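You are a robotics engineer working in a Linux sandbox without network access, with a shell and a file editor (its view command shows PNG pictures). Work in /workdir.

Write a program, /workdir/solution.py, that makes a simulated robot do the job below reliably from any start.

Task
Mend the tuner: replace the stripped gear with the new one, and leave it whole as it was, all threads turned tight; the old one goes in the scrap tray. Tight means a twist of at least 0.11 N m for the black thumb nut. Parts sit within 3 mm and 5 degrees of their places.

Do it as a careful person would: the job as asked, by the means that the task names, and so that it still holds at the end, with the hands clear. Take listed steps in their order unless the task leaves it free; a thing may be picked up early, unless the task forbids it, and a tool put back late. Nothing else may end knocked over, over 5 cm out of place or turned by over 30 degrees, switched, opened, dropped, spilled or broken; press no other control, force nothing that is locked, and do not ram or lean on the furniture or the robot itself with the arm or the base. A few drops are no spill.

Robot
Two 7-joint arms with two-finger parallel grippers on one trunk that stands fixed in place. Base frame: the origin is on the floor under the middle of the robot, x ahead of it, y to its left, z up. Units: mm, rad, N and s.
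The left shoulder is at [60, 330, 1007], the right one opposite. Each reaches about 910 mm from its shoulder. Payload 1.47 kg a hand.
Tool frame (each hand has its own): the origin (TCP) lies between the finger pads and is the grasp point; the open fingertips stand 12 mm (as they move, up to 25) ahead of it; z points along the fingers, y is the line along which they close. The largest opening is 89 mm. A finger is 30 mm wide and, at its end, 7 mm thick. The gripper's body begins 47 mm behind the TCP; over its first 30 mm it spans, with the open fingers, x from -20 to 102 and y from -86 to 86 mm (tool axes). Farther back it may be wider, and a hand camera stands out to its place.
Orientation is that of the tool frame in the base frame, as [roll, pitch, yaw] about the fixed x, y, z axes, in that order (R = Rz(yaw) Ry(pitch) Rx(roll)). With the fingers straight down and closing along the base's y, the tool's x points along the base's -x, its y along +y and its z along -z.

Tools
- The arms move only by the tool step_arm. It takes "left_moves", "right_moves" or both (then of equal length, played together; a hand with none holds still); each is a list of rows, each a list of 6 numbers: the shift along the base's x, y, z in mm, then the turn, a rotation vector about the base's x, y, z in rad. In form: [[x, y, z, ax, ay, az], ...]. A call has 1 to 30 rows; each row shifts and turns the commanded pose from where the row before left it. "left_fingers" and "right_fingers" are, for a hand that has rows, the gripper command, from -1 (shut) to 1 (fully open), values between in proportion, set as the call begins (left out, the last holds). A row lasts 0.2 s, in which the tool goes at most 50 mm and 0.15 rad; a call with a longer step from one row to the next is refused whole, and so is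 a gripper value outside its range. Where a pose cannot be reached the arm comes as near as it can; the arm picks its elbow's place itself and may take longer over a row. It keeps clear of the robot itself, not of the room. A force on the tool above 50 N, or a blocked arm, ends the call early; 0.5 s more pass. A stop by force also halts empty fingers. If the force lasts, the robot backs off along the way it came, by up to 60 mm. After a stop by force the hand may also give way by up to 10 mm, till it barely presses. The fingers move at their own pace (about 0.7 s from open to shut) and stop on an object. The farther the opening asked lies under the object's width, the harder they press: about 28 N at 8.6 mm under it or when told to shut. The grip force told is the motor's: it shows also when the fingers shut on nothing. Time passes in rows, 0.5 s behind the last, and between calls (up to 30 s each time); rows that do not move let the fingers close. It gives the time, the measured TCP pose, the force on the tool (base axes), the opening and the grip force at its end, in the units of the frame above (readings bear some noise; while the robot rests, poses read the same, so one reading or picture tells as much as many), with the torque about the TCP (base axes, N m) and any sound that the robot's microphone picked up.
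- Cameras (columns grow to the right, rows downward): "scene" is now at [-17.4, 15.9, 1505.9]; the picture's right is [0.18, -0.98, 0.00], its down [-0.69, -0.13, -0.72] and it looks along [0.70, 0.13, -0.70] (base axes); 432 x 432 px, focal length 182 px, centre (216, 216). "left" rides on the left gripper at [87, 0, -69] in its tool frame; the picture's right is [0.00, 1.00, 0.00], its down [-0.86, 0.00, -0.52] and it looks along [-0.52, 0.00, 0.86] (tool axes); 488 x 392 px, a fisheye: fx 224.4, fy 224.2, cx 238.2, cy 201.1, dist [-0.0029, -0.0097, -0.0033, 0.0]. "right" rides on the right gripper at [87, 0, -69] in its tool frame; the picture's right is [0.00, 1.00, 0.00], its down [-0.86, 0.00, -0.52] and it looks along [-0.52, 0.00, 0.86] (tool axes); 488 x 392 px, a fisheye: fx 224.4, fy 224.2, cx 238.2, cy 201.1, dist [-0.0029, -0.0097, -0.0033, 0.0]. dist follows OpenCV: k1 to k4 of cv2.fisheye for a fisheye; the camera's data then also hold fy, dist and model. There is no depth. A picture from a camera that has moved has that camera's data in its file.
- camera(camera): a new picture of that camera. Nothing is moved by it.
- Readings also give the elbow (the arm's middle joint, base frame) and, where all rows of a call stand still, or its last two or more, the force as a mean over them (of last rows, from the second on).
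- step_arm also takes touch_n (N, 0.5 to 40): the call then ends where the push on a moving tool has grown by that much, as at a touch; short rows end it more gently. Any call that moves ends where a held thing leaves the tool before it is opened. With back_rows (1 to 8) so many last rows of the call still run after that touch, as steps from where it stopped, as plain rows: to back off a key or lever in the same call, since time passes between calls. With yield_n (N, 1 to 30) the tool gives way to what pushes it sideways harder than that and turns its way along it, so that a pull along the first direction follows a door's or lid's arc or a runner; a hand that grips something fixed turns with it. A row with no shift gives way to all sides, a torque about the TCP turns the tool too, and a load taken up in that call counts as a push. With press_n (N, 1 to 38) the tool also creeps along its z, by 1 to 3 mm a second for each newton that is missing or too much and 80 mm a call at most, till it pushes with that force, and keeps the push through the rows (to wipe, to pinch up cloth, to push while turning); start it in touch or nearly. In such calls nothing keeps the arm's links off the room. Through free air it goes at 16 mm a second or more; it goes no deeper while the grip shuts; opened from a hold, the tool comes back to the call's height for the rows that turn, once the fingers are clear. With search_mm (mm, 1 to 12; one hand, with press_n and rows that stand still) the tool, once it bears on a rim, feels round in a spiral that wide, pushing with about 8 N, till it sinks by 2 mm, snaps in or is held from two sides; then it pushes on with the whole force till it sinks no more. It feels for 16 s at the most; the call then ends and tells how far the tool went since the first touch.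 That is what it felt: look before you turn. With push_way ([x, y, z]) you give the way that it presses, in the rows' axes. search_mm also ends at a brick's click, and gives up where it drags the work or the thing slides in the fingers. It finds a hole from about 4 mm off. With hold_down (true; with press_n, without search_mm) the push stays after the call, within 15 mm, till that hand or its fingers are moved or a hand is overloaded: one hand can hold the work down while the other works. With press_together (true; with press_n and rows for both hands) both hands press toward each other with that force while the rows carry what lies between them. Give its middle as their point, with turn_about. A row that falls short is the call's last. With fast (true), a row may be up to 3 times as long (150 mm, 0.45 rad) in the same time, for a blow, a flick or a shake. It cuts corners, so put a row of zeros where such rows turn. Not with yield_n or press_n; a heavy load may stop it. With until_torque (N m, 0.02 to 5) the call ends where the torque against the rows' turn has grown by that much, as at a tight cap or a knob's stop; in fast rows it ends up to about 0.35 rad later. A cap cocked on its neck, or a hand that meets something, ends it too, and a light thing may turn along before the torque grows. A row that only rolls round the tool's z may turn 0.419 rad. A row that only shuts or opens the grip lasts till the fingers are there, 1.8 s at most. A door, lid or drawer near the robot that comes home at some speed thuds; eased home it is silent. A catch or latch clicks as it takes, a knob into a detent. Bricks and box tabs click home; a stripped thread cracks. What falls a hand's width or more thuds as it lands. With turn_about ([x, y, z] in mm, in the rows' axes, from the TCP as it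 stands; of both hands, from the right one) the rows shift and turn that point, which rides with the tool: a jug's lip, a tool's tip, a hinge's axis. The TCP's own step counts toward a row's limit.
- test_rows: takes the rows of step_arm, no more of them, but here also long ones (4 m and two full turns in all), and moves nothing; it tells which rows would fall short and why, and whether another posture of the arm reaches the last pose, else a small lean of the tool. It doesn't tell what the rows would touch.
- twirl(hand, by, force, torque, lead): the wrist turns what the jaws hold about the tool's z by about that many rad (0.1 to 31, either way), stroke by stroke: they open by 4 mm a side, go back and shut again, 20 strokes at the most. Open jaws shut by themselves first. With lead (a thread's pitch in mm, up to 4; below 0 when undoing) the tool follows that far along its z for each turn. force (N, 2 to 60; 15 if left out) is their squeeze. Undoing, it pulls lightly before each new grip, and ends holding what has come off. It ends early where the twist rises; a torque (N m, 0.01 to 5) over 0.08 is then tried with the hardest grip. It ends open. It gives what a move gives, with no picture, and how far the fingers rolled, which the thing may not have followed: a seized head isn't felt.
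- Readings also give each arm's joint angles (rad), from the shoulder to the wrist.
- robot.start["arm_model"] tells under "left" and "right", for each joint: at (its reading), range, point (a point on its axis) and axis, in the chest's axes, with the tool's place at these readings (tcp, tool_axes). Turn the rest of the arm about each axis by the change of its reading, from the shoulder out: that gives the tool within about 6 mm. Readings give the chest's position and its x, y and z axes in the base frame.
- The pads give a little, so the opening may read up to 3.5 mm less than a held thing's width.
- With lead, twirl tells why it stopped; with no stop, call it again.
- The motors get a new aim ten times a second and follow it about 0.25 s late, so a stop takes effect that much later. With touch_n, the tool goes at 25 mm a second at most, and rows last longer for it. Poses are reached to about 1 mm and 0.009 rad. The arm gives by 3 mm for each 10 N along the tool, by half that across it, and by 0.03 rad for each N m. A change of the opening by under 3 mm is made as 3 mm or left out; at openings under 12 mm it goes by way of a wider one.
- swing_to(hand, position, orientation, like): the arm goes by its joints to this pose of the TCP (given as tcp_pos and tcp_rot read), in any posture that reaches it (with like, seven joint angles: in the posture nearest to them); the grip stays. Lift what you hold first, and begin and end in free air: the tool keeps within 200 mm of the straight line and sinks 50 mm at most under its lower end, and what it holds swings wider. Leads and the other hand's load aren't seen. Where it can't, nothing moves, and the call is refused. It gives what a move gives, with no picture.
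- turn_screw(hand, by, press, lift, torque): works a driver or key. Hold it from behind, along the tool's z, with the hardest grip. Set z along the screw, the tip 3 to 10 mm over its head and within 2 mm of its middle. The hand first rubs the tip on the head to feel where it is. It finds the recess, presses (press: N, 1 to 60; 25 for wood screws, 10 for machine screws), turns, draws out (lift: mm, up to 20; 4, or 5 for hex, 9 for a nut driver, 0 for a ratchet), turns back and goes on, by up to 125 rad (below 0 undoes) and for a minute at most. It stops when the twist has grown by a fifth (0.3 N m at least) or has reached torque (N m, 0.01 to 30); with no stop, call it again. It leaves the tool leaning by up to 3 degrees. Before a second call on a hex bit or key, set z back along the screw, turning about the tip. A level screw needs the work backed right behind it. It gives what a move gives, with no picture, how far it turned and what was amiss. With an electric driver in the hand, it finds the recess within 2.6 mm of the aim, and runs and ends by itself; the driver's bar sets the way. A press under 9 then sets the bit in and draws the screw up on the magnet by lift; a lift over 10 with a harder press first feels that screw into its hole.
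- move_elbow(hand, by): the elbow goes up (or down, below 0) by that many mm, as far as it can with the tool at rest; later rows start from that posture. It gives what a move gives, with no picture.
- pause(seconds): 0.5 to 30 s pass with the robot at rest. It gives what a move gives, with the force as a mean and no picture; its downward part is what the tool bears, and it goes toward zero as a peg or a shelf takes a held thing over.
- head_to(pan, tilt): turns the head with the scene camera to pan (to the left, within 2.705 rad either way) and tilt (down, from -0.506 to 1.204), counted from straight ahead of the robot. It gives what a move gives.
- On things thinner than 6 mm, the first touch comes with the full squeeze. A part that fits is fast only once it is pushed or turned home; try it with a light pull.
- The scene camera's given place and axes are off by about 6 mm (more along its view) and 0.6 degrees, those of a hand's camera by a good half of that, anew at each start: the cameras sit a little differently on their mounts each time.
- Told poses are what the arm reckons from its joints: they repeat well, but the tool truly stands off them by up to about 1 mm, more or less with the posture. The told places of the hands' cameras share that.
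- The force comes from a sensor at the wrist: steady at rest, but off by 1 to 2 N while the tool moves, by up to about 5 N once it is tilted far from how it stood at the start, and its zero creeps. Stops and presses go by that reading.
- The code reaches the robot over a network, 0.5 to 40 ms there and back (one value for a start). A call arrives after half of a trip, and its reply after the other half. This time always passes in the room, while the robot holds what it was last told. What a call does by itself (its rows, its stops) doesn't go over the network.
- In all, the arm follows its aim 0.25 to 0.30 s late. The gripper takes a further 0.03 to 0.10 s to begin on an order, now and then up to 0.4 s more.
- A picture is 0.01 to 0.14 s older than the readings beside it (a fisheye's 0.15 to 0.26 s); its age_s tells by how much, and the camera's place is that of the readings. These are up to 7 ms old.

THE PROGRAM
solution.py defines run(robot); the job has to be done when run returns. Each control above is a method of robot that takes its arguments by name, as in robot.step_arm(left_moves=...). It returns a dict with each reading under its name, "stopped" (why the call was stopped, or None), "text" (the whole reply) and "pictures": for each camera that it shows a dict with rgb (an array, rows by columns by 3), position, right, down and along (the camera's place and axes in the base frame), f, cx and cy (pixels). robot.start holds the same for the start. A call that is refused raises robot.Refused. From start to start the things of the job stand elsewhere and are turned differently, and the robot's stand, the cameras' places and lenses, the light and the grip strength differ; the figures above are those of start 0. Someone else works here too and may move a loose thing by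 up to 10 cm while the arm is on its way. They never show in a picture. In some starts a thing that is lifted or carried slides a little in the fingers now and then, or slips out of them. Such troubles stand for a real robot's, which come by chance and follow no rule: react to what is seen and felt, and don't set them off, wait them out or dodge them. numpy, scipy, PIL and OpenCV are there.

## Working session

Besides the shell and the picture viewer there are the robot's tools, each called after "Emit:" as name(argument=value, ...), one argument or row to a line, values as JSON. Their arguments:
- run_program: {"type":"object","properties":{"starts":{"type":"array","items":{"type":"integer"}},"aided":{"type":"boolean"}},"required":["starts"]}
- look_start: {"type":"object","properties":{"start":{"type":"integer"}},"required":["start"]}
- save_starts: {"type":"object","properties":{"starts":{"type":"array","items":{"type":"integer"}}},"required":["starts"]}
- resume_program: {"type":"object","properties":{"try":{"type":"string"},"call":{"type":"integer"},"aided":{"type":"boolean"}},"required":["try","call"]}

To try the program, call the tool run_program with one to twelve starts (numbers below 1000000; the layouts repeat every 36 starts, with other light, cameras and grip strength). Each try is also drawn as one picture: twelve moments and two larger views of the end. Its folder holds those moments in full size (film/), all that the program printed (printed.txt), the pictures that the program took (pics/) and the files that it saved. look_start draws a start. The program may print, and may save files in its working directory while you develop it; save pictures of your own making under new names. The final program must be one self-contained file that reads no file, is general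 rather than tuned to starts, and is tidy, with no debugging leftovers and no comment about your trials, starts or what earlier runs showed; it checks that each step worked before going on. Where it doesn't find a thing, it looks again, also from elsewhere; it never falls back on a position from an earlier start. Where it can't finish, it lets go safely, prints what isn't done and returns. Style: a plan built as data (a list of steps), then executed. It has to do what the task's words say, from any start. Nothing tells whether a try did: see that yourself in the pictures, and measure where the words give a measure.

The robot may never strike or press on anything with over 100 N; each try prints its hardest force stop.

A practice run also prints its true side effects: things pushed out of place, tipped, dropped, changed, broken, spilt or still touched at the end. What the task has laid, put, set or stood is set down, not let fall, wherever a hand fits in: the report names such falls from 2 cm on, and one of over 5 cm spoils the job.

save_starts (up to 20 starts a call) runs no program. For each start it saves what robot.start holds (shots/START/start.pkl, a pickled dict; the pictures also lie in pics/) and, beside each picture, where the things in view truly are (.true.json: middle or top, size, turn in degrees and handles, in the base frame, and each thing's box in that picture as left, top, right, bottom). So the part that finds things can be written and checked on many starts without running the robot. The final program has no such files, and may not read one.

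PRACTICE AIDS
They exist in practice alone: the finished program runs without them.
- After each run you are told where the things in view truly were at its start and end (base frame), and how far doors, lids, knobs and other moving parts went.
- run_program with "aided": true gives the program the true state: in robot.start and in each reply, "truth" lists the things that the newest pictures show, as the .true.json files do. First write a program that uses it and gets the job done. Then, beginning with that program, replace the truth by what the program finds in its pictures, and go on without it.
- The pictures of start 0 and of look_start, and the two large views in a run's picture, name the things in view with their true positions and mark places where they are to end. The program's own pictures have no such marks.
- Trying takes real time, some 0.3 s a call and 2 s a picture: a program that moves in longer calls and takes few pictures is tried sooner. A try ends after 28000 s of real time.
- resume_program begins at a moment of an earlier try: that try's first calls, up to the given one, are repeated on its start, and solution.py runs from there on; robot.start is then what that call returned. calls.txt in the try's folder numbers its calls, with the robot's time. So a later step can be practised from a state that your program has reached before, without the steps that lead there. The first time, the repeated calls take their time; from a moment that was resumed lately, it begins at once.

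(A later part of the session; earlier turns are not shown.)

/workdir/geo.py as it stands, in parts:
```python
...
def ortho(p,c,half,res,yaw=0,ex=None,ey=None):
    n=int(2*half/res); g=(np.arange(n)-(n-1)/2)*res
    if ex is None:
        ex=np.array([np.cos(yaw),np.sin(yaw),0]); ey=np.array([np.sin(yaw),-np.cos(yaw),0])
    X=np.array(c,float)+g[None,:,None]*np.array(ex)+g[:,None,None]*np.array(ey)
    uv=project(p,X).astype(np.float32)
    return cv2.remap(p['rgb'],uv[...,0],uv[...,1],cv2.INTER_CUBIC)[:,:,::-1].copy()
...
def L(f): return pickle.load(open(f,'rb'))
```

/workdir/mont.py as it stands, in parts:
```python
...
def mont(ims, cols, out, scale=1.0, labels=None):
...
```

```bash
cd /workdir; cat aided.py; echo ------; cat solution.py
```

```text
import numpy as np, cv2, pickle, time
from scipy.spatial.transform import Rotation as Rot
PI=np.pi; UP=np.array([0,0,1.])
SH={'left':np.array([60,330,1007.]),'right':np.array([60,-330,1007.])}
def fwd(y): return np.array([np.cos(y),np.sin(y),0])
def att(yaw,lean=(0,0,0)):
    return Rot.from_rotvec(lean)*Rot.from_euler('z',yaw)*Rot.from_matrix(np.diag([-1.,1,-1]))
N=[0]
class Arm:
    def __init__(s,robot,hand):
        s.r=robot; s.h=hand; s.side=1 if hand=='left' else -1; s.last=robot.start; s.sync()
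    def __getitem__(s,k): return np.array(s.last[s.h+'_'+k])
    @property
    def pos(s): return s['tcp_pos']
    @property
    def rot(s): return Rot.from_euler('xyz',s['tcp_rot'])
    def az(s,p): d=p-SH[s.h]; return np.arctan2(d[1],d[0])
    def far(s,p): return np.hypot(*(p-SH[s.h])[:2])
    def sync(s):
        s.aim=s.pos; s.aimr=s.rot; s.n=1
        z=s.rot.apply([0,0,1]); c=np.cross(-UP,z); n=np.linalg.norm(c); s.lean=c/max(n,1e-9)*np.arcsin(n)
        x=(Rot.from_rotvec(-s.lean)*s.rot).apply([-1,0,0]); y=np.arctan2(x[1],x[0])
        g=s.az(s.pos)+s.side*(PI+s['joint angles'][6]); s.yaw=y+2*PI*round((g-y)/2/PI)
    def unwrap(s,yaw,p):
        a=s.az(p); return a+s.side*((s.side*(yaw-a))%(2*PI))
    def say(s,tag=''):
        l=s.last;h=s.h
        print(tag,'t',l['clock'],l[h+'_tcp_pos'],l[h+'_tcp_rot'],'F',l[h+'_ft_force'],'M',l[h+'_moment'],'open',l[h+'_opening'],l[h+'_grasp_force'],'stop',(l['stopped'] or '')[:90])
    def step(s,rows,opening=None,**k):
        a={s.h+'_moves':[[float(x) for x in r] for r in rows]}
        if opening is not None: a[s.h+'_fingers']=float(np.clip(opening/89*2-1,-1,1))
        s.last=s.r.step_arm(**a,**k)
        if s.last['stopped']: print('   STOP',s.last['stopped'][:150])
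        for l in s.last['text'].split('\n'):
            if not l.startswith(('left','right','chest','head','clock','stopped')): print('   TEXT',l)
    def go(s,p,yaw=None,lean=(0,0,0),opening=None,v=40,**k):
        p=np.array(p,float); yaw=s.yaw if yaw is None else yaw; lean=np.array(lean,float)
        n=int(max(1,np.ceil(np.linalg.norm(p-s.aim)/v),np.ceil((abs(yaw-s.yaw)+np.linalg.norm(lean-s.lean))/0.135)))
        rows=[];R=s.aimr
        for i in range(1,n+1):
            Q=att(s.yaw+(yaw-s.yaw)*i/n,s.lean+(lean-s.lean)*i/n); rows.append(np.r_[(p-s.aim)/n,(Q*R.inv()).as_rotvec()]); R=Q
        rows+=[np.zeros(6)]*2
        while rows:
            s.step(rows[:30],opening,**k); rows=rows[30:]
            if s.last['stopped']: s.sync(); return False
        e=s.pos-p
        if np.linalg.norm(e)>3: print('   SHORT',e); s.sync(); return False
        s.n+=1; g=max(0.15,1/s.n)
        s.aim=p+g*e; s.aimr=Rot.from_rotvec(g*(s.rot*R.inv()).as_rotvec())*R; s.yaw=yaw; s.lean=lean
        return True
    def grip(s,mm): s.step([[0]*6]*5,mm)
    def pic(s,name,cam=None):
        cam=cam or s.h
        r=s.r.camera(camera=cam); p=r['pictures'][cam]
        for t in r['truth']: TR[t['name']]=t
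        N[0]+=1
        pickle.dump(dict(pic=p,truth=r.get('truth'),known=dict(TR),pos=s.pos,rot=s['tcp_rot'],opening=s['opening'],hand=s.h),open(f'{N[0]:02d}_{name}.pkl','wb'))
        seen={t['name']:t for t in r['truth']}
        print('  ',name,[(n[:5],seen[n].get('centre',seen[n].get('top')),seen[n]['yaw'],seen[n].get('tilt')) for n in NAMES if n in seen], 'tcp',s.pos.tolist(),s['opening'])
        return p
NAMES=('black thumb nut','stripped gear','new gear','scrap tray inside')
TR={}
def at(n): t=TR[n]; return np.array(t.get('centre',t.get('top')))
def run(robot):
    t0=time.time()
    for t in robot.start['truth']: TR[t['name']]=t
    stud=at('stripped gear'); 
    stud[0]=495+round((stud[0]-495)/35.355)*35.355; stud[1]=28.3+round((stud[1]-28.3)/35.355)*35.355; stud[2]=0
    arms=[Arm(robot,h) for h in ('left','right')]
    arms.sort(key=lambda a:max(a.far(stud)+60,a.far(at('new gear')),a.far(at('scrap tray inside'))-30))
    a,b=arms; print('worker',a.h)
    b.go([290,b.side*380,1150],b.az(np.array([290,b.side*380,0]))+b.side*0.5); b.say('park')
    a.last=b.last
    az=a.az(stud); s=a.side
    a.go(stud-60*fwd(az)+1060*UP,az+s*0.6); a.say('survey'); a.pic('survey'); a.pic('scene','scene')
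    for k,(rel,z) in enumerate(((0.6,975),(2.2,975),(3.8,975))):
        a.go(stud+z*UP,az+s*rel); a.pic(f'cal{k}')
    Y=a.unwrap(-3*PI/4,stud); u=fwd(PI/4)
    a.go(stud-70*u+945*UP,Y); a.pic('top')
    a.go(stud+955*UP,Y,opening=32); a.pic('over')
    a.go(stud+935.8*UP,Y,v=5); a.pic('at_nut')
    turned=0
    for k in range(8):
        a.last=robot.twirl(hand=a.h,by=-12.6,force=20,lead=-0.8); a.sync(); a.say('twirl')
        turned-=a.last['fingers rolled']; print('turned',turned)
        if a['opening']<21: break
        a.go(stud+(935.8+turned*0.8/2/PI)*UP)
    a.pic('nut_off')
    a.go(a.aim*[1,1,0]+955*UP); a.pic('nut_up')
    best=None
    for du in (-150,-120,-90,90,120):
        for dw in (-100,-70,-40,0,40):
            q=stud+du*u+dw*fwd(3*PI/4)
            if np.hypot(*(q-at('new gear'))[:2])>75 and np.hypot(*(q-at('scrap tray inside'))[:2])>115 and a.far(q)<660:
                c=np.hypot(du,dw)
                if best is None or c<best[0]: best=(c,q)
    spot=best[1]
    a.go(spot+955*UP,Y); a.pic('nut_carried')
    a.go(spot+892*UP,Y); a.pic('nut_low')
    a.go(spot+880*UP,v=1,touch_n=2); a.say('set'); a.grip(36); a.pic('nut_set')
    a.go(spot+955*UP); a.pic('nut_left')
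    a.go(stud-70*u+945*UP,Y,opening=89); a.pic('top_old')
    a.go(stud+4*u+955*UP,Y,opening=38)
    a.go(stud+4*u+925.8*UP,Y,v=5); a.grip(0); a.pic('old_grip')
    a.go(stud+4*u+955*UP,Y,v=4); a.pic('old_up')
    tray=at('scrap tray inside')*[1,1,0]
    for k in range(2):
        ex=max(0,a.far(tray)-670); lean=np.cross(fwd(a.az(tray)),UP)*min(0.6,ex/230)
        ty=np.radians(TR['scrap tray inside']['yaw']); ty=min((a.unwrap(ty+j*PI,tray) for j in (0,1)),key=lambda y:abs(y-a.az(tray)-s*PI))
        tz=att(ty,lean).apply([0,0,1])
        a.go(tray+925*UP-24*tz,ty,lean); a.pic('over_tray')
        t2=at('scrap tray inside')*[1,1,0]
        if np.linalg.norm(t2-tray)<5: break
        tray=t2
    a.go(tray+876*UP-24*tz,ty,lean); a.pic('in_tray')
    a.go(tray+858*UP-24*tz,ty,lean,v=1,touch_n=2); a.say('set'); a.grip(38); a.pic('old_set')
    a.go(tray+925*UP-24*tz,ty,lean); a.pic('old_left')
    a.go(stud-70*u+955*UP,Y,opening=89); a.pic('top_bare')
    def pick(name,op,off,free):
        for k in range(3):
            g=at(name)*[1,1,0]; gy=np.radians(TR[name]['yaw'])
            if a.far(g)>700: print('too far',name); return False
            y=min((a.unwrap(gy+j*PI/2,g) for j in range(4)),key=lambda y:abs(y-a.az(g)-s*0.9)+9*(abs(y-a.az(g))<0.2)) if not free else Y
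            a.go(g+960*UP,y,opening=op); a.pic('far_'+name[:3])
            if np.linalg.norm(at(name)*[1,1,0]-g)>4: continue
            a.go(g+905*UP,y); a.pic('near_'+name[:3])
            if np.linalg.norm(at(name)*[1,1,0]-g)<4: break
        q=g-off*fwd(y)
        a.go(q+885.3*UP,y,v=5); a.pic('at_'+name[:3]); a.grip(0); a.pic('grip_'+name[:3])
        a.go(q+955*UP,y,v=20); a.pic('up_'+name[:3]); return True
    if not pick('new gear',44,4,False): return
    a.go(stud+4*u+955*UP,Y); a.pic('gear_over')
    if a['opening']<20: print('LOST'); a.pic('scene','scene'); return
    a.go(stud+4*u+945*UP,Y,v=5); a.pic('gear_near')
    a.go(stud+4*u+922*UP,Y,v=1,touch_n=3); a.say('down'); a.pic('gear_down')
    if a.pos[2]>927:
        a.step([[0]*6]*10,press_n=6,search_mm=2); a.sync(); a.say('search'); a.pic('gear_search')
    a.grip(38); a.go(a.aim*[1,1,0]+955*UP,Y,v=10); a.pic('gear_left')
    a.go(stud-70*u+945*UP,Y,opening=89); a.pic('top_new')
    a.go(a.aim*[1,1,0]+960*UP)
    if not pick('black thumb nut',40,0,True): return
    a.go(stud+955*UP,Y); a.pic('nut_over')
    if a['opening']<10: print('LOST'); a.pic('scene','scene'); return
    a.go(stud+947*UP,Y,v=5); a.pic('nut_near')
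    a.go(stud+936*UP,Y,v=.5,touch_n=2); a.say('down'); a.pic('nut_down')
    for k in range(6):
        a.last=robot.twirl(hand=a.h,by=12.6,force=20,lead=0.8,torque=0.15); a.sync(); a.say('twirl'); print(a.last['fingers rolled'])
        if a.last['stopped']: break
        a.go(stud+max(935.8,a.pos[2])*UP)
    a.pic('tight')
    a.go(a.aim*[1,1,0]+960*UP); a.go(stud-70*u+945*UP,Y,opening=89); a.pic('top_end')
    a.go(stud-60*fwd(az)+1060*UP,az+s*0.6); a.pic('end')
    print('real',time.time()-t0)
------
import numpy as np, cv2, pickle, time
from scipy.spatial.transform import Rotation as Rot
PI=np.pi; UP=np.array([0,0,1.])
SH={'left':np.array([60,330,1007.]),'right':np.array([60,-330,1007.])}
def fwd(y): return np.array([np.cos(y),np.sin(y),0])
def att(yaw,lean=(0,0,0)):
    return Rot.from_rotvec(lean)*Rot.from_euler('z',yaw)*Rot.from_matrix(np.diag([-1.,1,-1]))
N=[0]
class Arm:
    def __init__(s,robot,hand):
        s.r=robot; s.h=hand; s.side=1 if hand=='left' else -1; s.last=robot.start; s.sync()
    def __getitem__(s,k): return np.array(s.last[s.h+'_'+k])
    @property
    def pos(s): return s['tcp_pos']
    @property
    def rot(s): return Rot.from_euler('xyz',s['tcp_rot'])
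    def az(s,p): d=p-SH[s.h]; return np.arctan2(d[1],d[0])
    def far(s,p): return np.hypot(*(p-SH[s.h])[:2])
    def sync(s):
        s.aim=s.pos; s.aimr=s.rot; s.n=1
        z=s.rot.apply([0,0,1]); c=np.cross(-UP,z); n=np.linalg.norm(c); s.lean=c/max(n,1e-9)*np.arcsin(n)
        x=(Rot.from_rotvec(-s.lean)*s.rot).apply([-1,0,0]); y=np.arctan2(x[1],x[0])
        g=s.az(s.pos)+s.side*(PI+s['joint angles'][6]); s.yaw=y+2*PI*round((g-y)/2/PI)
    def unwrap(s,yaw,p):
        a=s.az(p); return a+s.side*((s.side*(yaw-a))%(2*PI))
    def say(s,tag=''):
        l=s.last;h=s.h
        print(tag,'t',l['clock'],l[h+'_tcp_pos'],l[h+'_tcp_rot'],'F',l[h+'_ft_force'],'M',l[h+'_moment'],'open',l[h+'_opening'],l[h+'_grasp_force'],'stop',(l['stopped'] or '')[:90])
    def step(s,rows,opening=None,**k):
        a={s.h+'_moves':[[float(x) for x in r] for r in rows]}
        if opening is not None: a[s.h+'_fingers']=float(np.clip(opening/89*2-1,-1,1))
        s.last=s.r.step_arm(**a,**k)
        if s.last['stopped']: print('   STOP',s.last['stopped'][:150])
        for l in s.last['text'].split('\n'):
            if not l.startswith(('left','right','chest','head','clock','stopped')): print('   TEXT',l)
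    def go(s,p,yaw=None,lean=(0,0,0),opening=None,v=40,**k):
        p=np.array(p,float); yaw=s.yaw if yaw is None else yaw; lean=np.array(lean,float)
        n=int(max(1,np.ceil(np.linalg.norm(p-s.aim)/v),np.ceil((abs(yaw-s.yaw)+np.linalg.norm(lean-s.lean))/0.135)))
        rows=[];R=s.aimr
        for i in range(1,n+1):
            Q=att(s.yaw+(yaw-s.yaw)*i/n,s.lean+(lean-s.lean)*i/n); rows.append(np.r_[(p-s.aim)/n,(Q*R.inv()).as_rotvec()]); R=Q
        rows+=[np.zeros(6)]*2
        while rows:
            s.step(rows[:30],opening,**k); rows=rows[30:]
            if s.last['stopped']: s.sync(); return False
        e=s.pos-p
        if np.linalg.norm(e)>3: print('   SHORT',e); s.sync(); return False
        s.n+=1; g=max(0.15,1/s.n)
        s.aim=p+g*e; s.aimr=Rot.from_rotvec(g*(s.rot*R.inv()).as_rotvec())*R; s.yaw=yaw; s.lean=lean
        return True
    def grip(s,mm): s.step([[0]*6]*5,mm)
    def pic(s,name,cam=None):
        cam=cam or s.h
        r=s.r.camera(camera=cam); p=r['pictures'][cam]
        for t in r['truth']: TR[t['name']]=t
        N[0]+=1
        pickle.dump(dict(pic=p,truth=r.get('truth'),known=dict(TR),pos=s.pos,rot=s['tcp_rot'],opening=s['opening'],hand=s.h),open(f'{N[0]:02d}_{name}.pkl','wb'))
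        seen={t['name']:t for t in r['truth']}
        print('  ',name,[(n[:5],seen[n].get('centre',seen[n].get('top')),seen[n]['yaw'],seen[n].get('tilt')) for n in NAMES if n in seen], 'tcp',s.pos.tolist(),s['opening'])
        return p
NAMES=('black thumb nut','stripped gear','new gear','scrap tray inside')
TR={}
def at(n): t=TR[n]; return np.array(t.get('centre',t.get('top')))
NAMES=('black thumb nut','open gear tuner')
def roll(a,by,rise,rate=0.4,**k):
    n=int(np.ceil(abs(by)/rate)); y0=a.yaw
    a.step([[0,0,rise/n,0,0,by/n]]*n,**k)
    if a.last['stopped']: a.sync()
    else: a.yaw+=by; a.aim=a.aim+rise*UP; a.aimr=Rot.from_euler('z',by)*a.aimr
    return a.yaw-y0
def weigh(a):
    a.last=a.r.pause(seconds=1.0); return a['mean force'][2]
def run(robot):
    a=Arm(robot,'right'); stud=np.array([530.35,-77.8,0]); az=a.az(stud)
    lo,hi=az-5.75,az-0.55
    z=935.6; tot=0
    a.go(stud+z*UP,lo,opening=27); w0=weigh(a); print('w0',w0)
    a.grip(0)
    for k in range(10):
        tot+=roll(a,0.03,0); a.step([[0]*6]*2); print(a['moment'][2],end=' ')
    a.pic('x')
    for k in range(9):
        by=hi-a.yaw
        d=roll(a,by,by*0.8/2/PI+0.2,until_torque=0.08); tot+=d; a.say(f'stroke {tot:.2f}'); print('   w',weigh(a)); a.pic('x')
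        z=935.6+tot*0.8/2/PI
        if tot>30:
            a.go(stud+(z+3)*UP,v=1); w=weigh(a); print('  lift w',w); a.pic('x')
            if w-w0>-0.6: break
            a.go(stud+z*UP,v=1)
        a.grip(27); roll(a,lo-a.yaw,0); a.go(stud+z*UP); a.grip(0)
    a.go(stud+950*UP,v=3); a.pic('off')
    a.go(stud+936*UP,v=.5,touch_n=2); a.say('down'); a.pic('x')
    z=a.pos[2]; z0=z; tot=0
    for k in range(9):
        by=lo-a.yaw
        d=roll(a,by,by*0.8/2/PI,until_torque=0.06); tot+=d; a.say(f'stroke {tot:.2f}'); a.pic('x')
        z=z0+tot*0.8/2/PI
        if a.last['stopped']: break
        a.grip(27); roll(a,hi-a.yaw,0); a.go(stud+z*UP); a.grip(0)
    a.grip(27); a.go(stud+935.6*UP,az-2)
    for tq in (0.15,0.2,0.25,0.3,0.4,0.5):
        a.last=robot.twirl(hand='right',by=1.5,force=40,torque=tq); a.sync(); print(tq,[l for l in a.last['text'].split('\n') if not l.startswith(('left','right','chest','head','clock'))]); a.pic('x')
```

```bash
cd /workdir; ls runs/011_start4; python -c "
from geo import *
import pprint
d=L('runs/011_start4/01_survey.pkl')
pprint.pprint({k:v for k,v in d['pic'].items() if k!='rgb'})
pprint.pprint(d['known'])
s=L('shots/3/start.pkl'); print(s.keys()); print(s['text'])
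"
```

```text
01_survey.pkl
02_scene.pkl
03_cal0.pkl
04_cal1.pkl
05_cal2.pkl
06_top.pkl
07_over.pkl
08_at_nut.pkl
09_nut_off.pkl
10_nut_up.pkl
11_nut_carried.pkl
12_nut_low.pkl
13_nut_set.pkl
14_nut_left.pkl
15_top_old.pkl
16_old_grip.pkl
17_old_up.pkl
18_over_tray.pkl
19_in_tray.pkl
20_old_set.pkl
21_old_left.pkl
22_top_bare.pkl
23_far_new.pkl
24_near_new.pkl
25_at_new.pkl
26_grip_new.pkl
27_up_new.pkl
28_gear_over.pkl
29_gear_near.pkl
30_gear_down.pkl
31_gear_search.pkl
32_gear_left.pkl
33_top_new.pkl
34_far_bla.pkl
35_near_bla.pkl
36_at_bla.pkl
37_grip_bla.pkl
38_up_bla.pkl
39_nut_over.pkl
40_nut_near.pkl
41_nut_down.pkl
42_tight.pkl
43_top_end.pkl
44_end.pkl
calls.txt
film
film.png
pics
printed.txt
solution.py
{'age_s': 0.216,
 'along': array([ 0.5137, -0.0555, -0.8562]),
 'cx': 238.2,
 'cy': 201.1,
 'dist': array([-0.0029, -0.0097, -0.0033,  0.    ]),
 'down': array([ 0.8511, -0.0936,  0.5167]),
 'f': 224.4,
 'fy': 224.2,
 'model': 'fisheye',
 'position': array([ 391.1,  -96.7, 1129. ]),
 'right': array([1.087e-01, 9.941e-01, 8.000e-04])}
{'black thumb nut': {'centre': [530.0, -78.0, 914.0],
                     'foot_top_z': [910.0, 918.0],
                     'name': 'black thumb nut',
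                     'size': [18.0, 18.0, 8.0],
                     'tilt': 0,
                     'yaw': -135.0},
 'drill chuck': {'axis': [0.0, 0.0, -1.0],
                 'centre': [686.0, -346.0, 1137.0],
                 'moves': 'turns',
                 'name': 'drill chuck',
                 'now': 0.0,
                 'pivot': [686.0, -346.0, 1135.0],
                 'shut_open': [0.0, 360.0]},
 'drill feed lever': {'axis': [-0.71, -0.71, 0.0],
                      'centre': [634.0, -409.0, 1306.0],
                      'handles': [[589.0, -394.0, 1385.0]],
                      'moves': 'turns',
                      'name': 'drill feed lever',
                      'now': -0.0,
                      'pivot': [668.0, -421.0, 1245.0],
                      'shut_open': [0.0, 100.0]},
 'drill quill': {'axis': [0.0, 0.0, -1.0],
                 'centre': [686.0, -346.0, 1210.0],
                 'moves': 'slides',
                 'name': 'drill quill',
                 'now': -0.0,
                 'shut_open': [0.0, 60.0]},
 'drill switch': {'axis': [0.71, 0.71, 0.0],
                  'centre': [646.0, -307.0, 1249.0],
                  'moves': 'turns',
                  'name': 'drill switch',
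                  'now': -12.0,
                  'pivot': [649.0, -310.0, 1250.0],
                  'shut_open': [-12.0, 12.0]},
 'mahogany brace': {'centre': [822.0, -94.0, 869.0],
                    'foot_top_z': [860.0, 878.0],
                    'name': 'mahogany brace',
                    'size': [28.0, 105.0, 18.0],
                    'tilt': 0,
                    'yaw': -135.0},
 'maple chip': {'centre': [495.0, -368.0, 864.0],
                'foot_top_z': [860.0, 867.0],
                'name': 'maple chip',
                'size': [39.0, 18.0, 7.0],
                'tilt': 0,
                'yaw': -158.0},
 'maple heel block': {'centre': [742.0, -134.0, 875.0],
                      'foot_top_z': [860.0, 890.0],
                      'name': 'maple heel block',
                      'size': [70.0, 50.0, 30.0],
                      'tilt': 0,
                      'yaw': -135.0},
 'new gear': {'centre': [407.0, -124.0, 865.0],
              'foot_top_z': [860.0, 870.0],
              'name': 'new gear',
              'size': [28.0, 28.0, 10.0],
              'tilt': 0,
              'yaw': 77.0},
 'open gear tuner': {'centre': [506.0, -66.0, 893.0],
                     'foot_top_z': [870.0, 917.0],
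                     'name': 'open gear tuner',
                     'size': [57.0, 99.0, 47.0],
                     'tilt': 0,
                     'yaw': -135.0},
 'scrap tray': {'centre': [600.0, 57.0, 871.0],
                'foot_top_z': [860.0, 882.0],
                'name': 'scrap tray',
                'size': [90.0, 120.0, 22.0],
                'tilt': 0,
                'yaw': -131.0},
 'scrap tray inside': {'name': 'scrap tray inside',
                       'size': [80.0, 110.0],
                       'top': [600.0, 57.0, 864.0],
                       'yaw': -131.0},
 'stripped gear': {'centre': [530.0, -78.0, 905.0],
                   'foot_top_z': [900.0, 910.0],
                   'name': 'stripped gear',
                   'size': [28.0, 28.0, 10.0],
                   'tilt': 0,
                   'yaw': -135.0},
 'walnut chip': {'centre': [672.0, -155.0, 865.0],
                 'foot_top_z': [860.0, 871.0],
                 'name': 'walnut chip',
                 'size': [30.0, 17.0, 11.0],
                 'tilt': 0,
                 'yaw': -146.0},
 'walnut heel block': {'centre': [774.0, -208.0, 875.0],
                       'foot_top_z': [860.0, 890.0],
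                       'name': 'walnut heel block',
                       'size': [70.0, 50.0, 30.0],
                       'tilt': 0,
                       'yaw': -135.0}}
dict_keys(['stopped', 'text', 'clock', 'left_tcp_pos', 'left_tcp_rot', 'left_ft_force', 'left_moment', 'left_opening', 'left_grasp_force', 'left_joint angles', 'left_elbow', 'right_tcp_pos', 'right_tcp_rot', 'right_ft_force', 'right_moment', 'right_opening', 'right_grasp_force', 'right_joint angles', 'right_elbow', 'chest position', 'chest axes', 'head pan, tilt', 'pictures', 'arm_model'])
clock: 0.0
left_tcp_pos: [319.4, 226.3, 1205.9]
left_tcp_rot: [-3.142, 0.0, 3.14]
left_ft_force: [0.0, 0.0, 0.0]
left_moment: [0.0, 0.0, 0.0]
left_opening: 89.0
left_grasp_force: 0.0
left_joint angles: [1.192, -0.641, -0.435, 1.82, -0.269, 1.904, -2.398]
left_elbow: [29.9, 466.0, 1270.0]
right_tcp_pos: [383.4, -78.2, 1185.7]
right_tcp_rot: [3.142, -0.002, 3.142]
right_ft_force: [0.0, -0.1, 0.1]
right_moment: [0.01, 0.01, 0.0]
right_opening: 89.0
right_grasp_force: 0.1
right_joint angles: [0.613, -0.154, 0.044, 1.574, 0.007, 1.723, -2.487]
right_elbow: [65.1, -324.0, 1305.0]
chest position: [-0.1, -0.1, 1007.1]
chest axes: [[1.0, 0.0, 0.0], [0.0, 1.0, 0.0], [0.0, 0.0, 1.0]]
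head pan, tilt: [0.173, 0.82]
```

```bash
cd /workdir; python -c "
from geo import *; from mont import mont; import glob
fs=sorted(glob.glob('runs/011_start4/*.pkl'))[:12]
mont([L(f)['pic']['rgb'][:,:,::-1] for f in fs],4,'v/a.png',1.0,[f.split('/')[-1] for f in fs])
"
```

```text
(no output)
```

View /workdir/v/a.png

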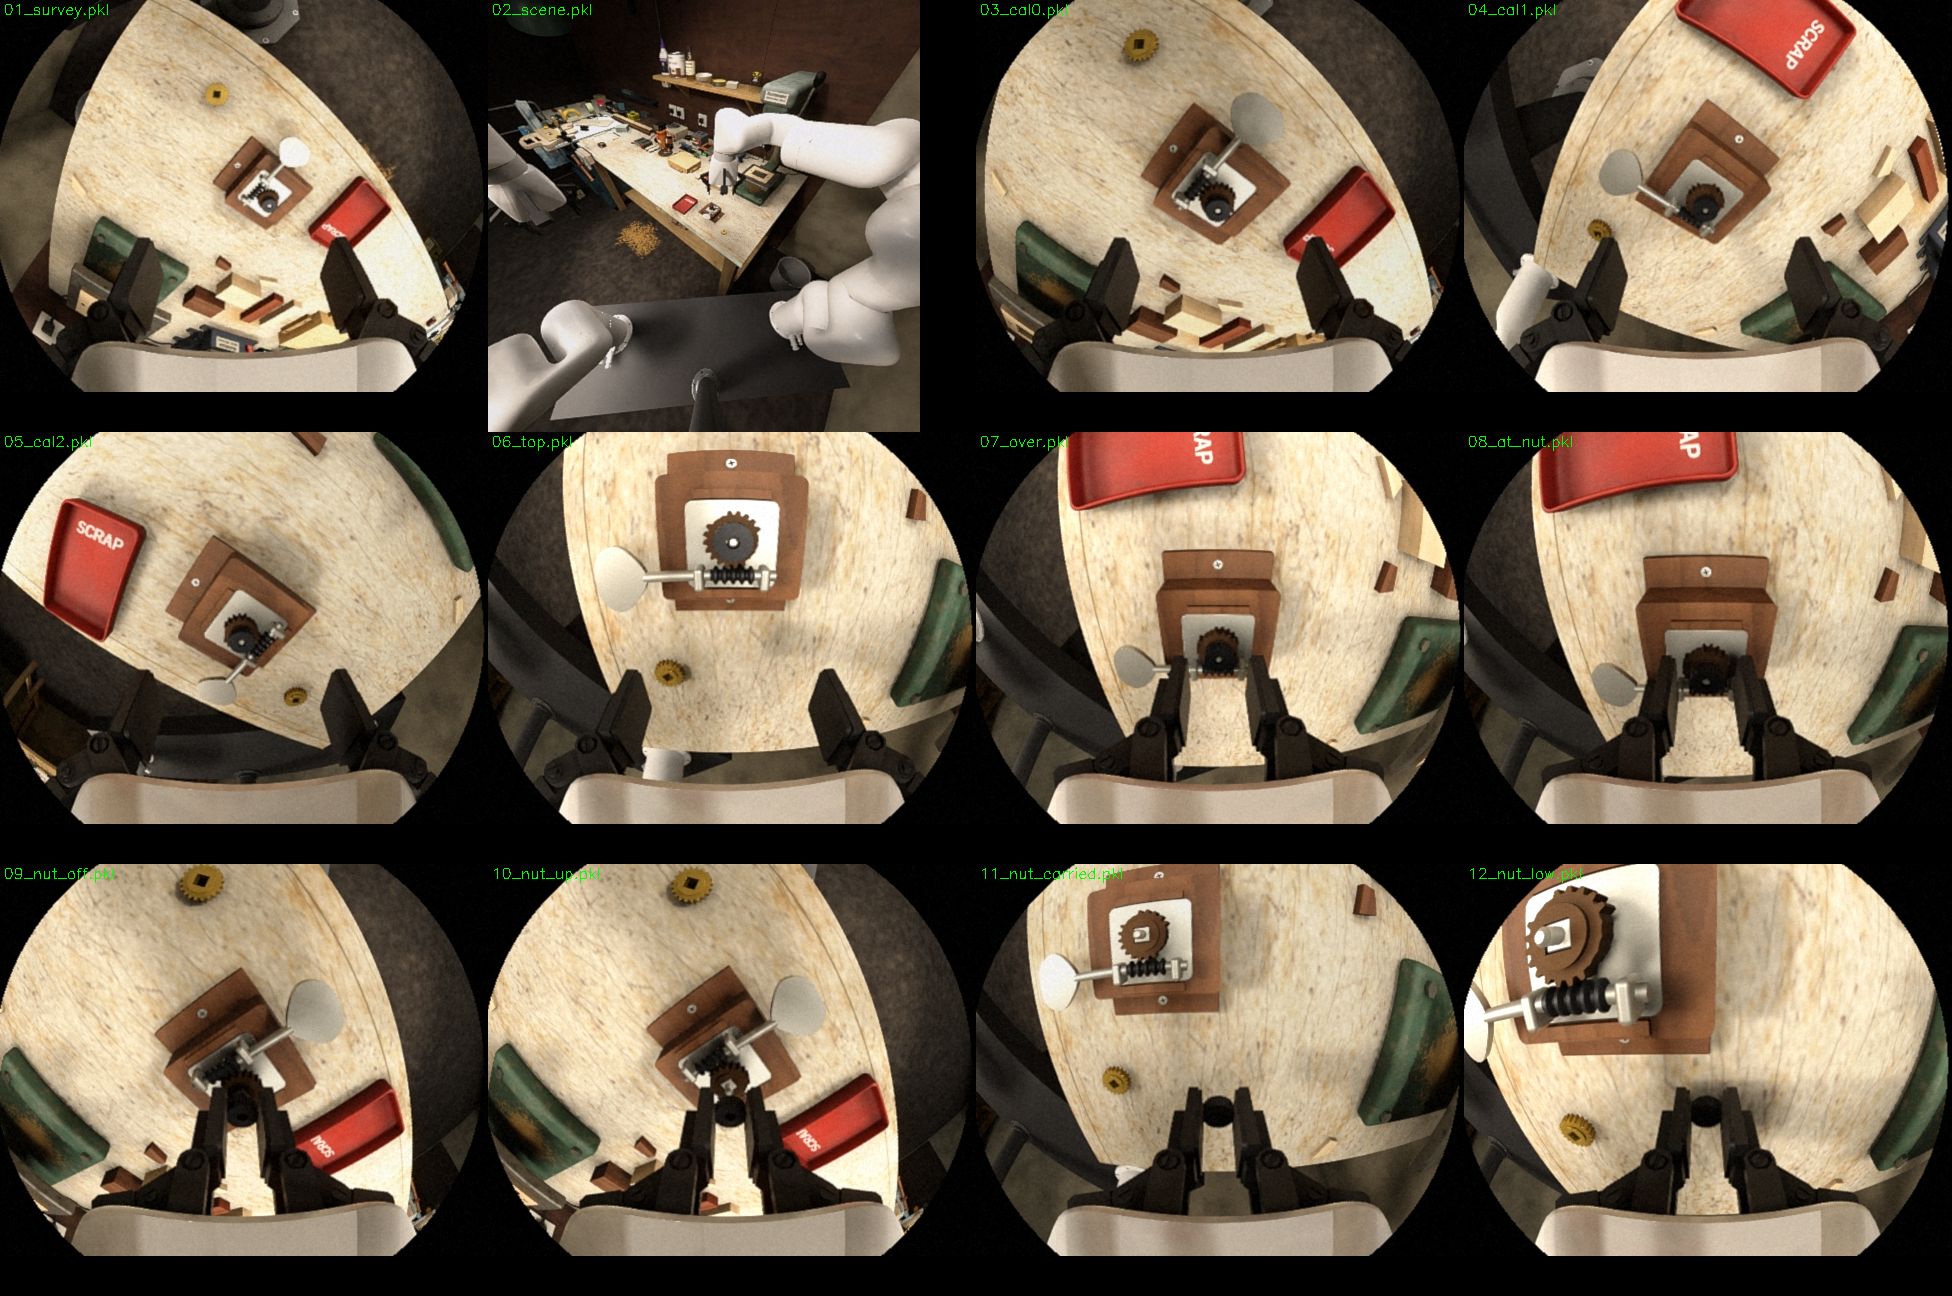

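```bash
cd /workdir; python -c "
from geo import *; from mont import mont; import glob
ims=[];lab=[]
for s in (0,8,17,26):
    d=L(f'shots/{s}/start.pkl')
    for c in ('scene','left','right'):
        ims.append(ortho(d['pictures'][c],[580,0,870],380,1.5,-np.pi/2)); lab.append(f'{s} {c}')
mont(ims,3,'v/a.png',0.9,lab)
"
```

```text
(no output)
```

View /workdir/v/a.png

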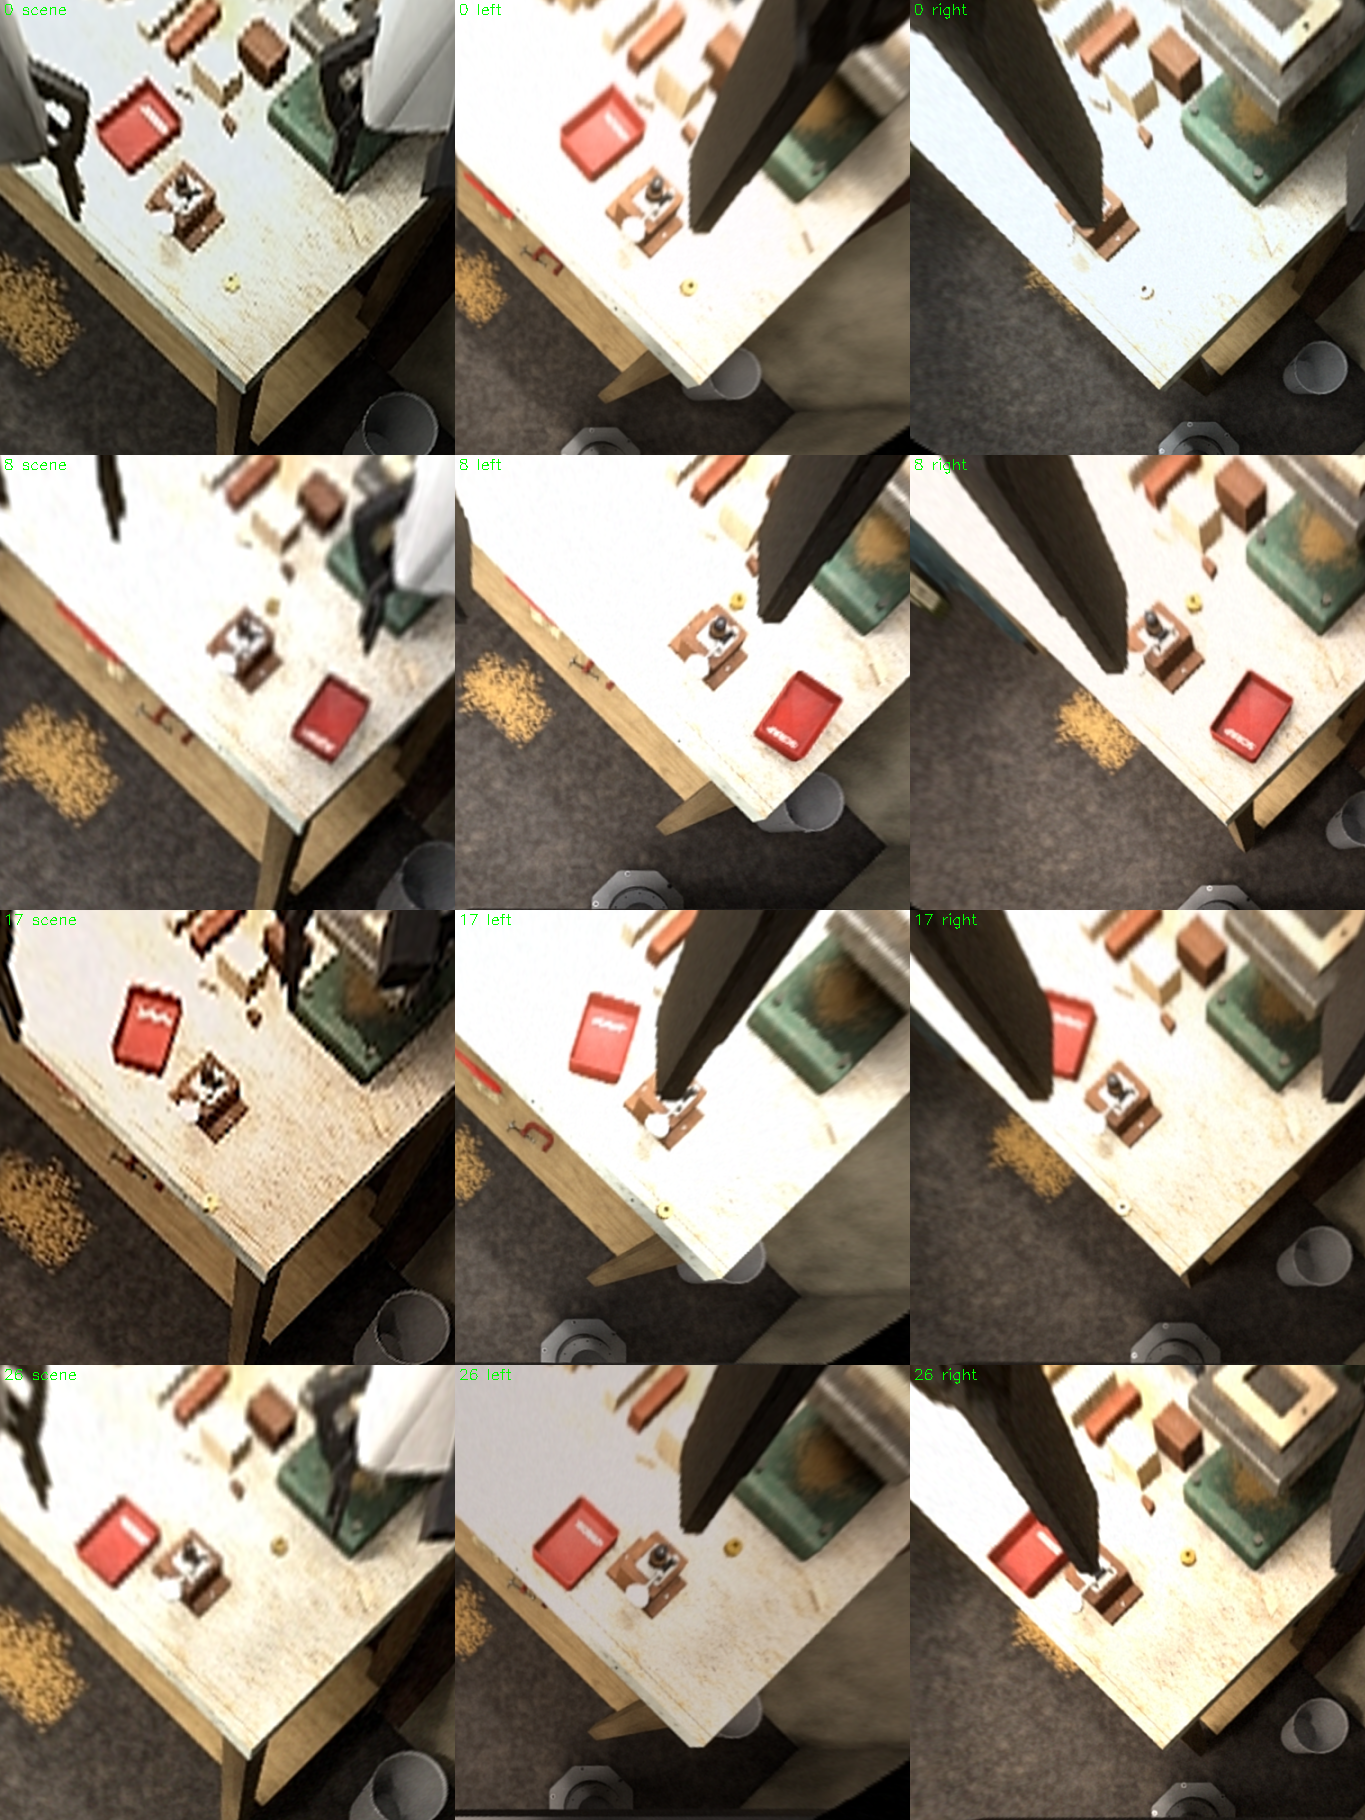

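```bash
cd /workdir; cat > vis.py <<'EOF'
import itertools
import cv2
import numpy as np
from scipy import ndimage, optimize
from scipy.spatial.transform import Rotation as Rot

PI = np.pi
UP = np.array([0.0, 0.0, 1.0])


def heading(yaw):
    return np.array([np.cos(yaw), np.sin(yaw), 0.0])


def level(point, z):
    return np.array([point[0], point[1], z], float)


class View:
    """One picture, with its camera's place corrected by the mount's shift and turn."""

    def __init__(self, picture, mount=np.zeros(6)):
        self.picture = picture
        self.rgb = np.asarray(picture["rgb"], np.float32)
        self.fisheye = picture.get("model") == "fisheye"
        self.focal = np.array([picture["f"], picture.get("fy", picture["f"])])
        self.middle = np.array([picture["cx"], picture["cy"]])
        self.told = Rot.from_matrix(np.array([picture[k] for k in ("right", "down", "along")]).T)
        self.set_mount(mount)

    def set_mount(self, mount):
        self.position = np.array(self.picture["position"]) + self.told.apply(np.array(mount[:3]))
        self.axes = (self.told * Rot.from_rotvec(np.array(mount[3:]))).as_matrix()

    def bend(self, angle):
        return 1 + sum(k * angle ** (2 * i + 2) for i, k in enumerate(self.picture["dist"]))

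    def project(self, points):
        local = (points - self.position) @ self.axes
        if not self.fisheye:
            return self.middle + self.focal * local[..., :2] / np.maximum(local[..., 2:], 1e-6)
        off = np.linalg.norm(local[..., :2], axis=-1, keepdims=True) + 1e-9
        angle = np.arctan2(off, local[..., 2:])
        return self.middle + self.focal * angle * self.bend(angle) * local[..., :2] / off

    def on_level(self, pixels, z):
        """Where the rays through these pixels of a hand camera meet the height z."""
        flat = (pixels - self.middle) / self.focal
        off = np.linalg.norm(flat, axis=-1, keepdims=True) + 1e-9
        angle = off
        for _ in range(4):
            angle = off / self.bend(angle)
        rays = np.concatenate([np.sin(angle) * flat / off, np.cos(angle)], -1) @ self.axes.T
        return self.position + rays * (z - self.position[2]) / rays[..., 2:]

    def shows(self, pixels):
        height, width = self.rgb.shape[:2]
        u, v = pixels[..., 0], pixels[..., 1]
        inside = (u > 1) & (u < width - 2) & (v > 1) & (v < height - 2)
        if self.fisheye:
            inside &= np.linalg.norm(pixels - self.middle, axis=-1) < 225
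            inside &= (v < 218) | ((v < 315) & (abs(u - self.middle[0]) < 58))
        return inside

    def sample(self, points):
        pixels = self.project(points).astype(np.float32)
        flat = pixels.reshape(-1, pixels.shape[-2], 2)
        colour = cv2.remap(self.rgb, flat, None, cv2.INTER_CUBIC, borderMode=cv2.BORDER_REPLICATE)
        return np.clip(colour, 0, 255).reshape(*pixels.shape[:-1], 3), self.shows(pixels)


def lattice(centre, half, pitch, yaw=0.0):
    """A level square of points; the first index runs along the yaw's heading."""
    steps = np.arange(-round(half / pitch), round(half / pitch) + 1) * pitch
    return centre + steps[:, None, None] * heading(yaw) + steps[None, :, None] * heading(yaw + PI / 2)


def blur(image, sigma):
    return cv2.GaussianBlur(np.asarray(image, np.float32), (0, 0), sigma)


def peak(values):
    """Index of the greatest value, to a fraction of a step."""
    index = np.array(np.unravel_index(np.argmax(values), values.shape))
    fine = index.astype(float)
    for axis, step in enumerate(np.eye(values.ndim, dtype=int)):
        if 0 < index[axis] < values.shape[axis] - 1:
            a, b, c = (values[tuple(index + k * step)] for k in (-1, 0, 1))
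            fine[axis] += 0.5 * (a - c) / min(a - 2 * b + c, -1e-9)
    return fine


def grain_matches(views, centre, reach, pitch=0.8, half=20):
    """Pixels that show the same bit of the bench's grain in two views."""
    points = lattice(centre, 220, pitch)
    grains, masks = [], []
    for view in views:
        colour, seen = view.sample(points)
        light = colour.mean(-1)
        bare = seen & (blur(light, 1.5) > 0.55 * np.percentile(light[seen], 80))
        bare &= np.linalg.norm(points - view.position, axis=-1) < 1.7 * (view.position[2] - centre[2])
        grain = np.log(colour[..., 2] + colour[..., 1] + 20)
        grains.append(blur(grain, 0.9) - blur(grain, 4))
        masks.append(ndimage.minimum_filter(bare, 2 * half + 7))
    span = half + int(reach / pitch)
    found = []
    for i, j in itertools.combinations(range(len(views)), 2):
        for r, c in itertools.product(range(span, len(points) - span, half), repeat=2):
            if masks[i][r, c] and masks[j][r, c]:
                score = cv2.matchTemplate(grains[j][r - span:r + span + 1, c - span:c + span + 1],
                                          grains[i][r - half:r + half + 1, c - half:c + half + 1],
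                                          cv2.TM_CCOEFF_NORMED)
                if score.max() > 0.5:
                    shift = np.append(peak(score) - (span - half), 0) * pitch
                    found.append((i, j, *views[i].project(points[r, c]), *views[j].project(points[r, c] + shift)))
    return np.array(found).reshape(-1, 6)


def calibrate(views, centre, verbose=False):
    """The camera's mount error and the bench's height that make all views agree on the grain."""
    def apply(x):
        for view in views:
            view.set_mount(np.r_[views[0].told.inv().apply(x[0] * ahead + x[1] * aside), x[2:5] / 100])

    def misfit(x):
        apply(x)
        ends = np.zeros((2, len(found), 3))
        for side, (k, view) in itertools.product(range(2), enumerate(views)):
            rows = found[:, side] == k
            ends[side, rows] = view.on_level(found[rows, 2 + 2 * side:4 + 2 * side], centre[2] + x[5])
        return (ends[0] - ends[1])[:, :2].ravel()

    aside = views[0].told.apply([1, 0, 0])
    ahead = np.cross(aside, UP)
    x = np.zeros(6)
    for reach in (24, 4):
        found = grain_matches(views, centre + x[5] * UP, reach)
        for scale in (3, 0.3):
            x = optimize.least_squares(misfit, x, loss="cauchy", f_scale=scale).x
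        error = np.linalg.norm(misfit(x).reshape(-1, 2), axis=1)
        if verbose: print(len(found), (error<0.8).sum(), np.median(error).round(2), x.round(2))
    return np.r_[views[0].told.inv().apply(x[0] * ahead + x[1] * aside), x[2:5] / 100], centre[2] + x[5]
EOF
cat > t_cal.py <<'EOF'
from vis import *; from geo import L; import glob,time,pickle
out={}
for s in (1,2,4,6,8,12):
    D=[L(glob.glob(f'runs/011_start{s}/*_{n}.pkl')[0]) for n in ('cal0','cal1','cal2','top','survey')]
    c=level(D[0]['pos'],860)
    print('start',s,D[0]['hand'])
    for sub in ((0,1,2),(0,1,2,3),(0,1,2,3,4)):
        t=time.time(); m,h=calibrate([View(D[k]['pic']) for k in sub],c,True)
    print(round(time.time()-t,1),'s')
    out[s]=(m,h)
pickle.dump(out,open('cal.pkl','wb'))
EOF
python t_cal.py
```

```text
start 1 right
157 157 0.27 [ 44.    36.81   0.09 -37.06  60.74  70.28]
14 14 0.1 [  1.28  42.38   0.06 -24.23  39.37  -7.95]
240 231 0.38 [-4.67 -0.36 -0.16 -0.15 -0.23  0.31]
274 259 0.36 [-4.68 -0.27 -0.17 -0.2  -0.18  0.51]
563 505 0.41 [-4.15  0.4   0.17 -0.49 -0.29 -0.1 ]
625 556 0.33 [-4.17  0.22  0.13 -0.43 -0.26  0.14]
0.9 s
start 2 left
212 209 0.17 [ 8.6300e+01  7.0000e-02  4.5610e+01  4.0100e+01 -1.9710e+01  1.8388e+02]Traceback (most recent call last):
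  File "/workdir/t_cal.py", line 8, in <module>
    t=time.time(); m,h=calibrate([View(D[k]['pic']) for k in sub],c,True)
                       ~~~~~~~~~^^^^^^^^^^^^^^^^^^^^^^^^^^^^^^^^^^^^^^^^^
  File "/workdir/vis.py", line 137, in calibrate
    found = grain_matches(views, centre + x[5] * UP, reach)
  File "/workdir/vis.py", line 100, in grain_matches
    bare = seen & (blur(light, 1.5) > 0.55 * np.percentile(light[seen], 80))
                                             ~~~~~~~~~~~~~^^^^^^^^^^^^^^^^^
    return _quantile_unchecked(
        a, q, axis, out, overwrite_input, method, keepdims, weights)
    return _ureduce(a,
                    func=_quantile_ureduce_func,
    ...<5 lines>...
                    overwrite_input=overwrite_input,
                    method=method)
    r = func(a, **kwargs)
    result = _quantile(arr,
                       quantiles=q,
    ...<2 lines>...
                       out=out,
                       weights=wgt)
    slices_having_nans = np.isnan(arr[-1, ...])
                                  ~~~^^^^^^^^^
IndexError: index -1 is out of bounds for axis 0 with size 0
```

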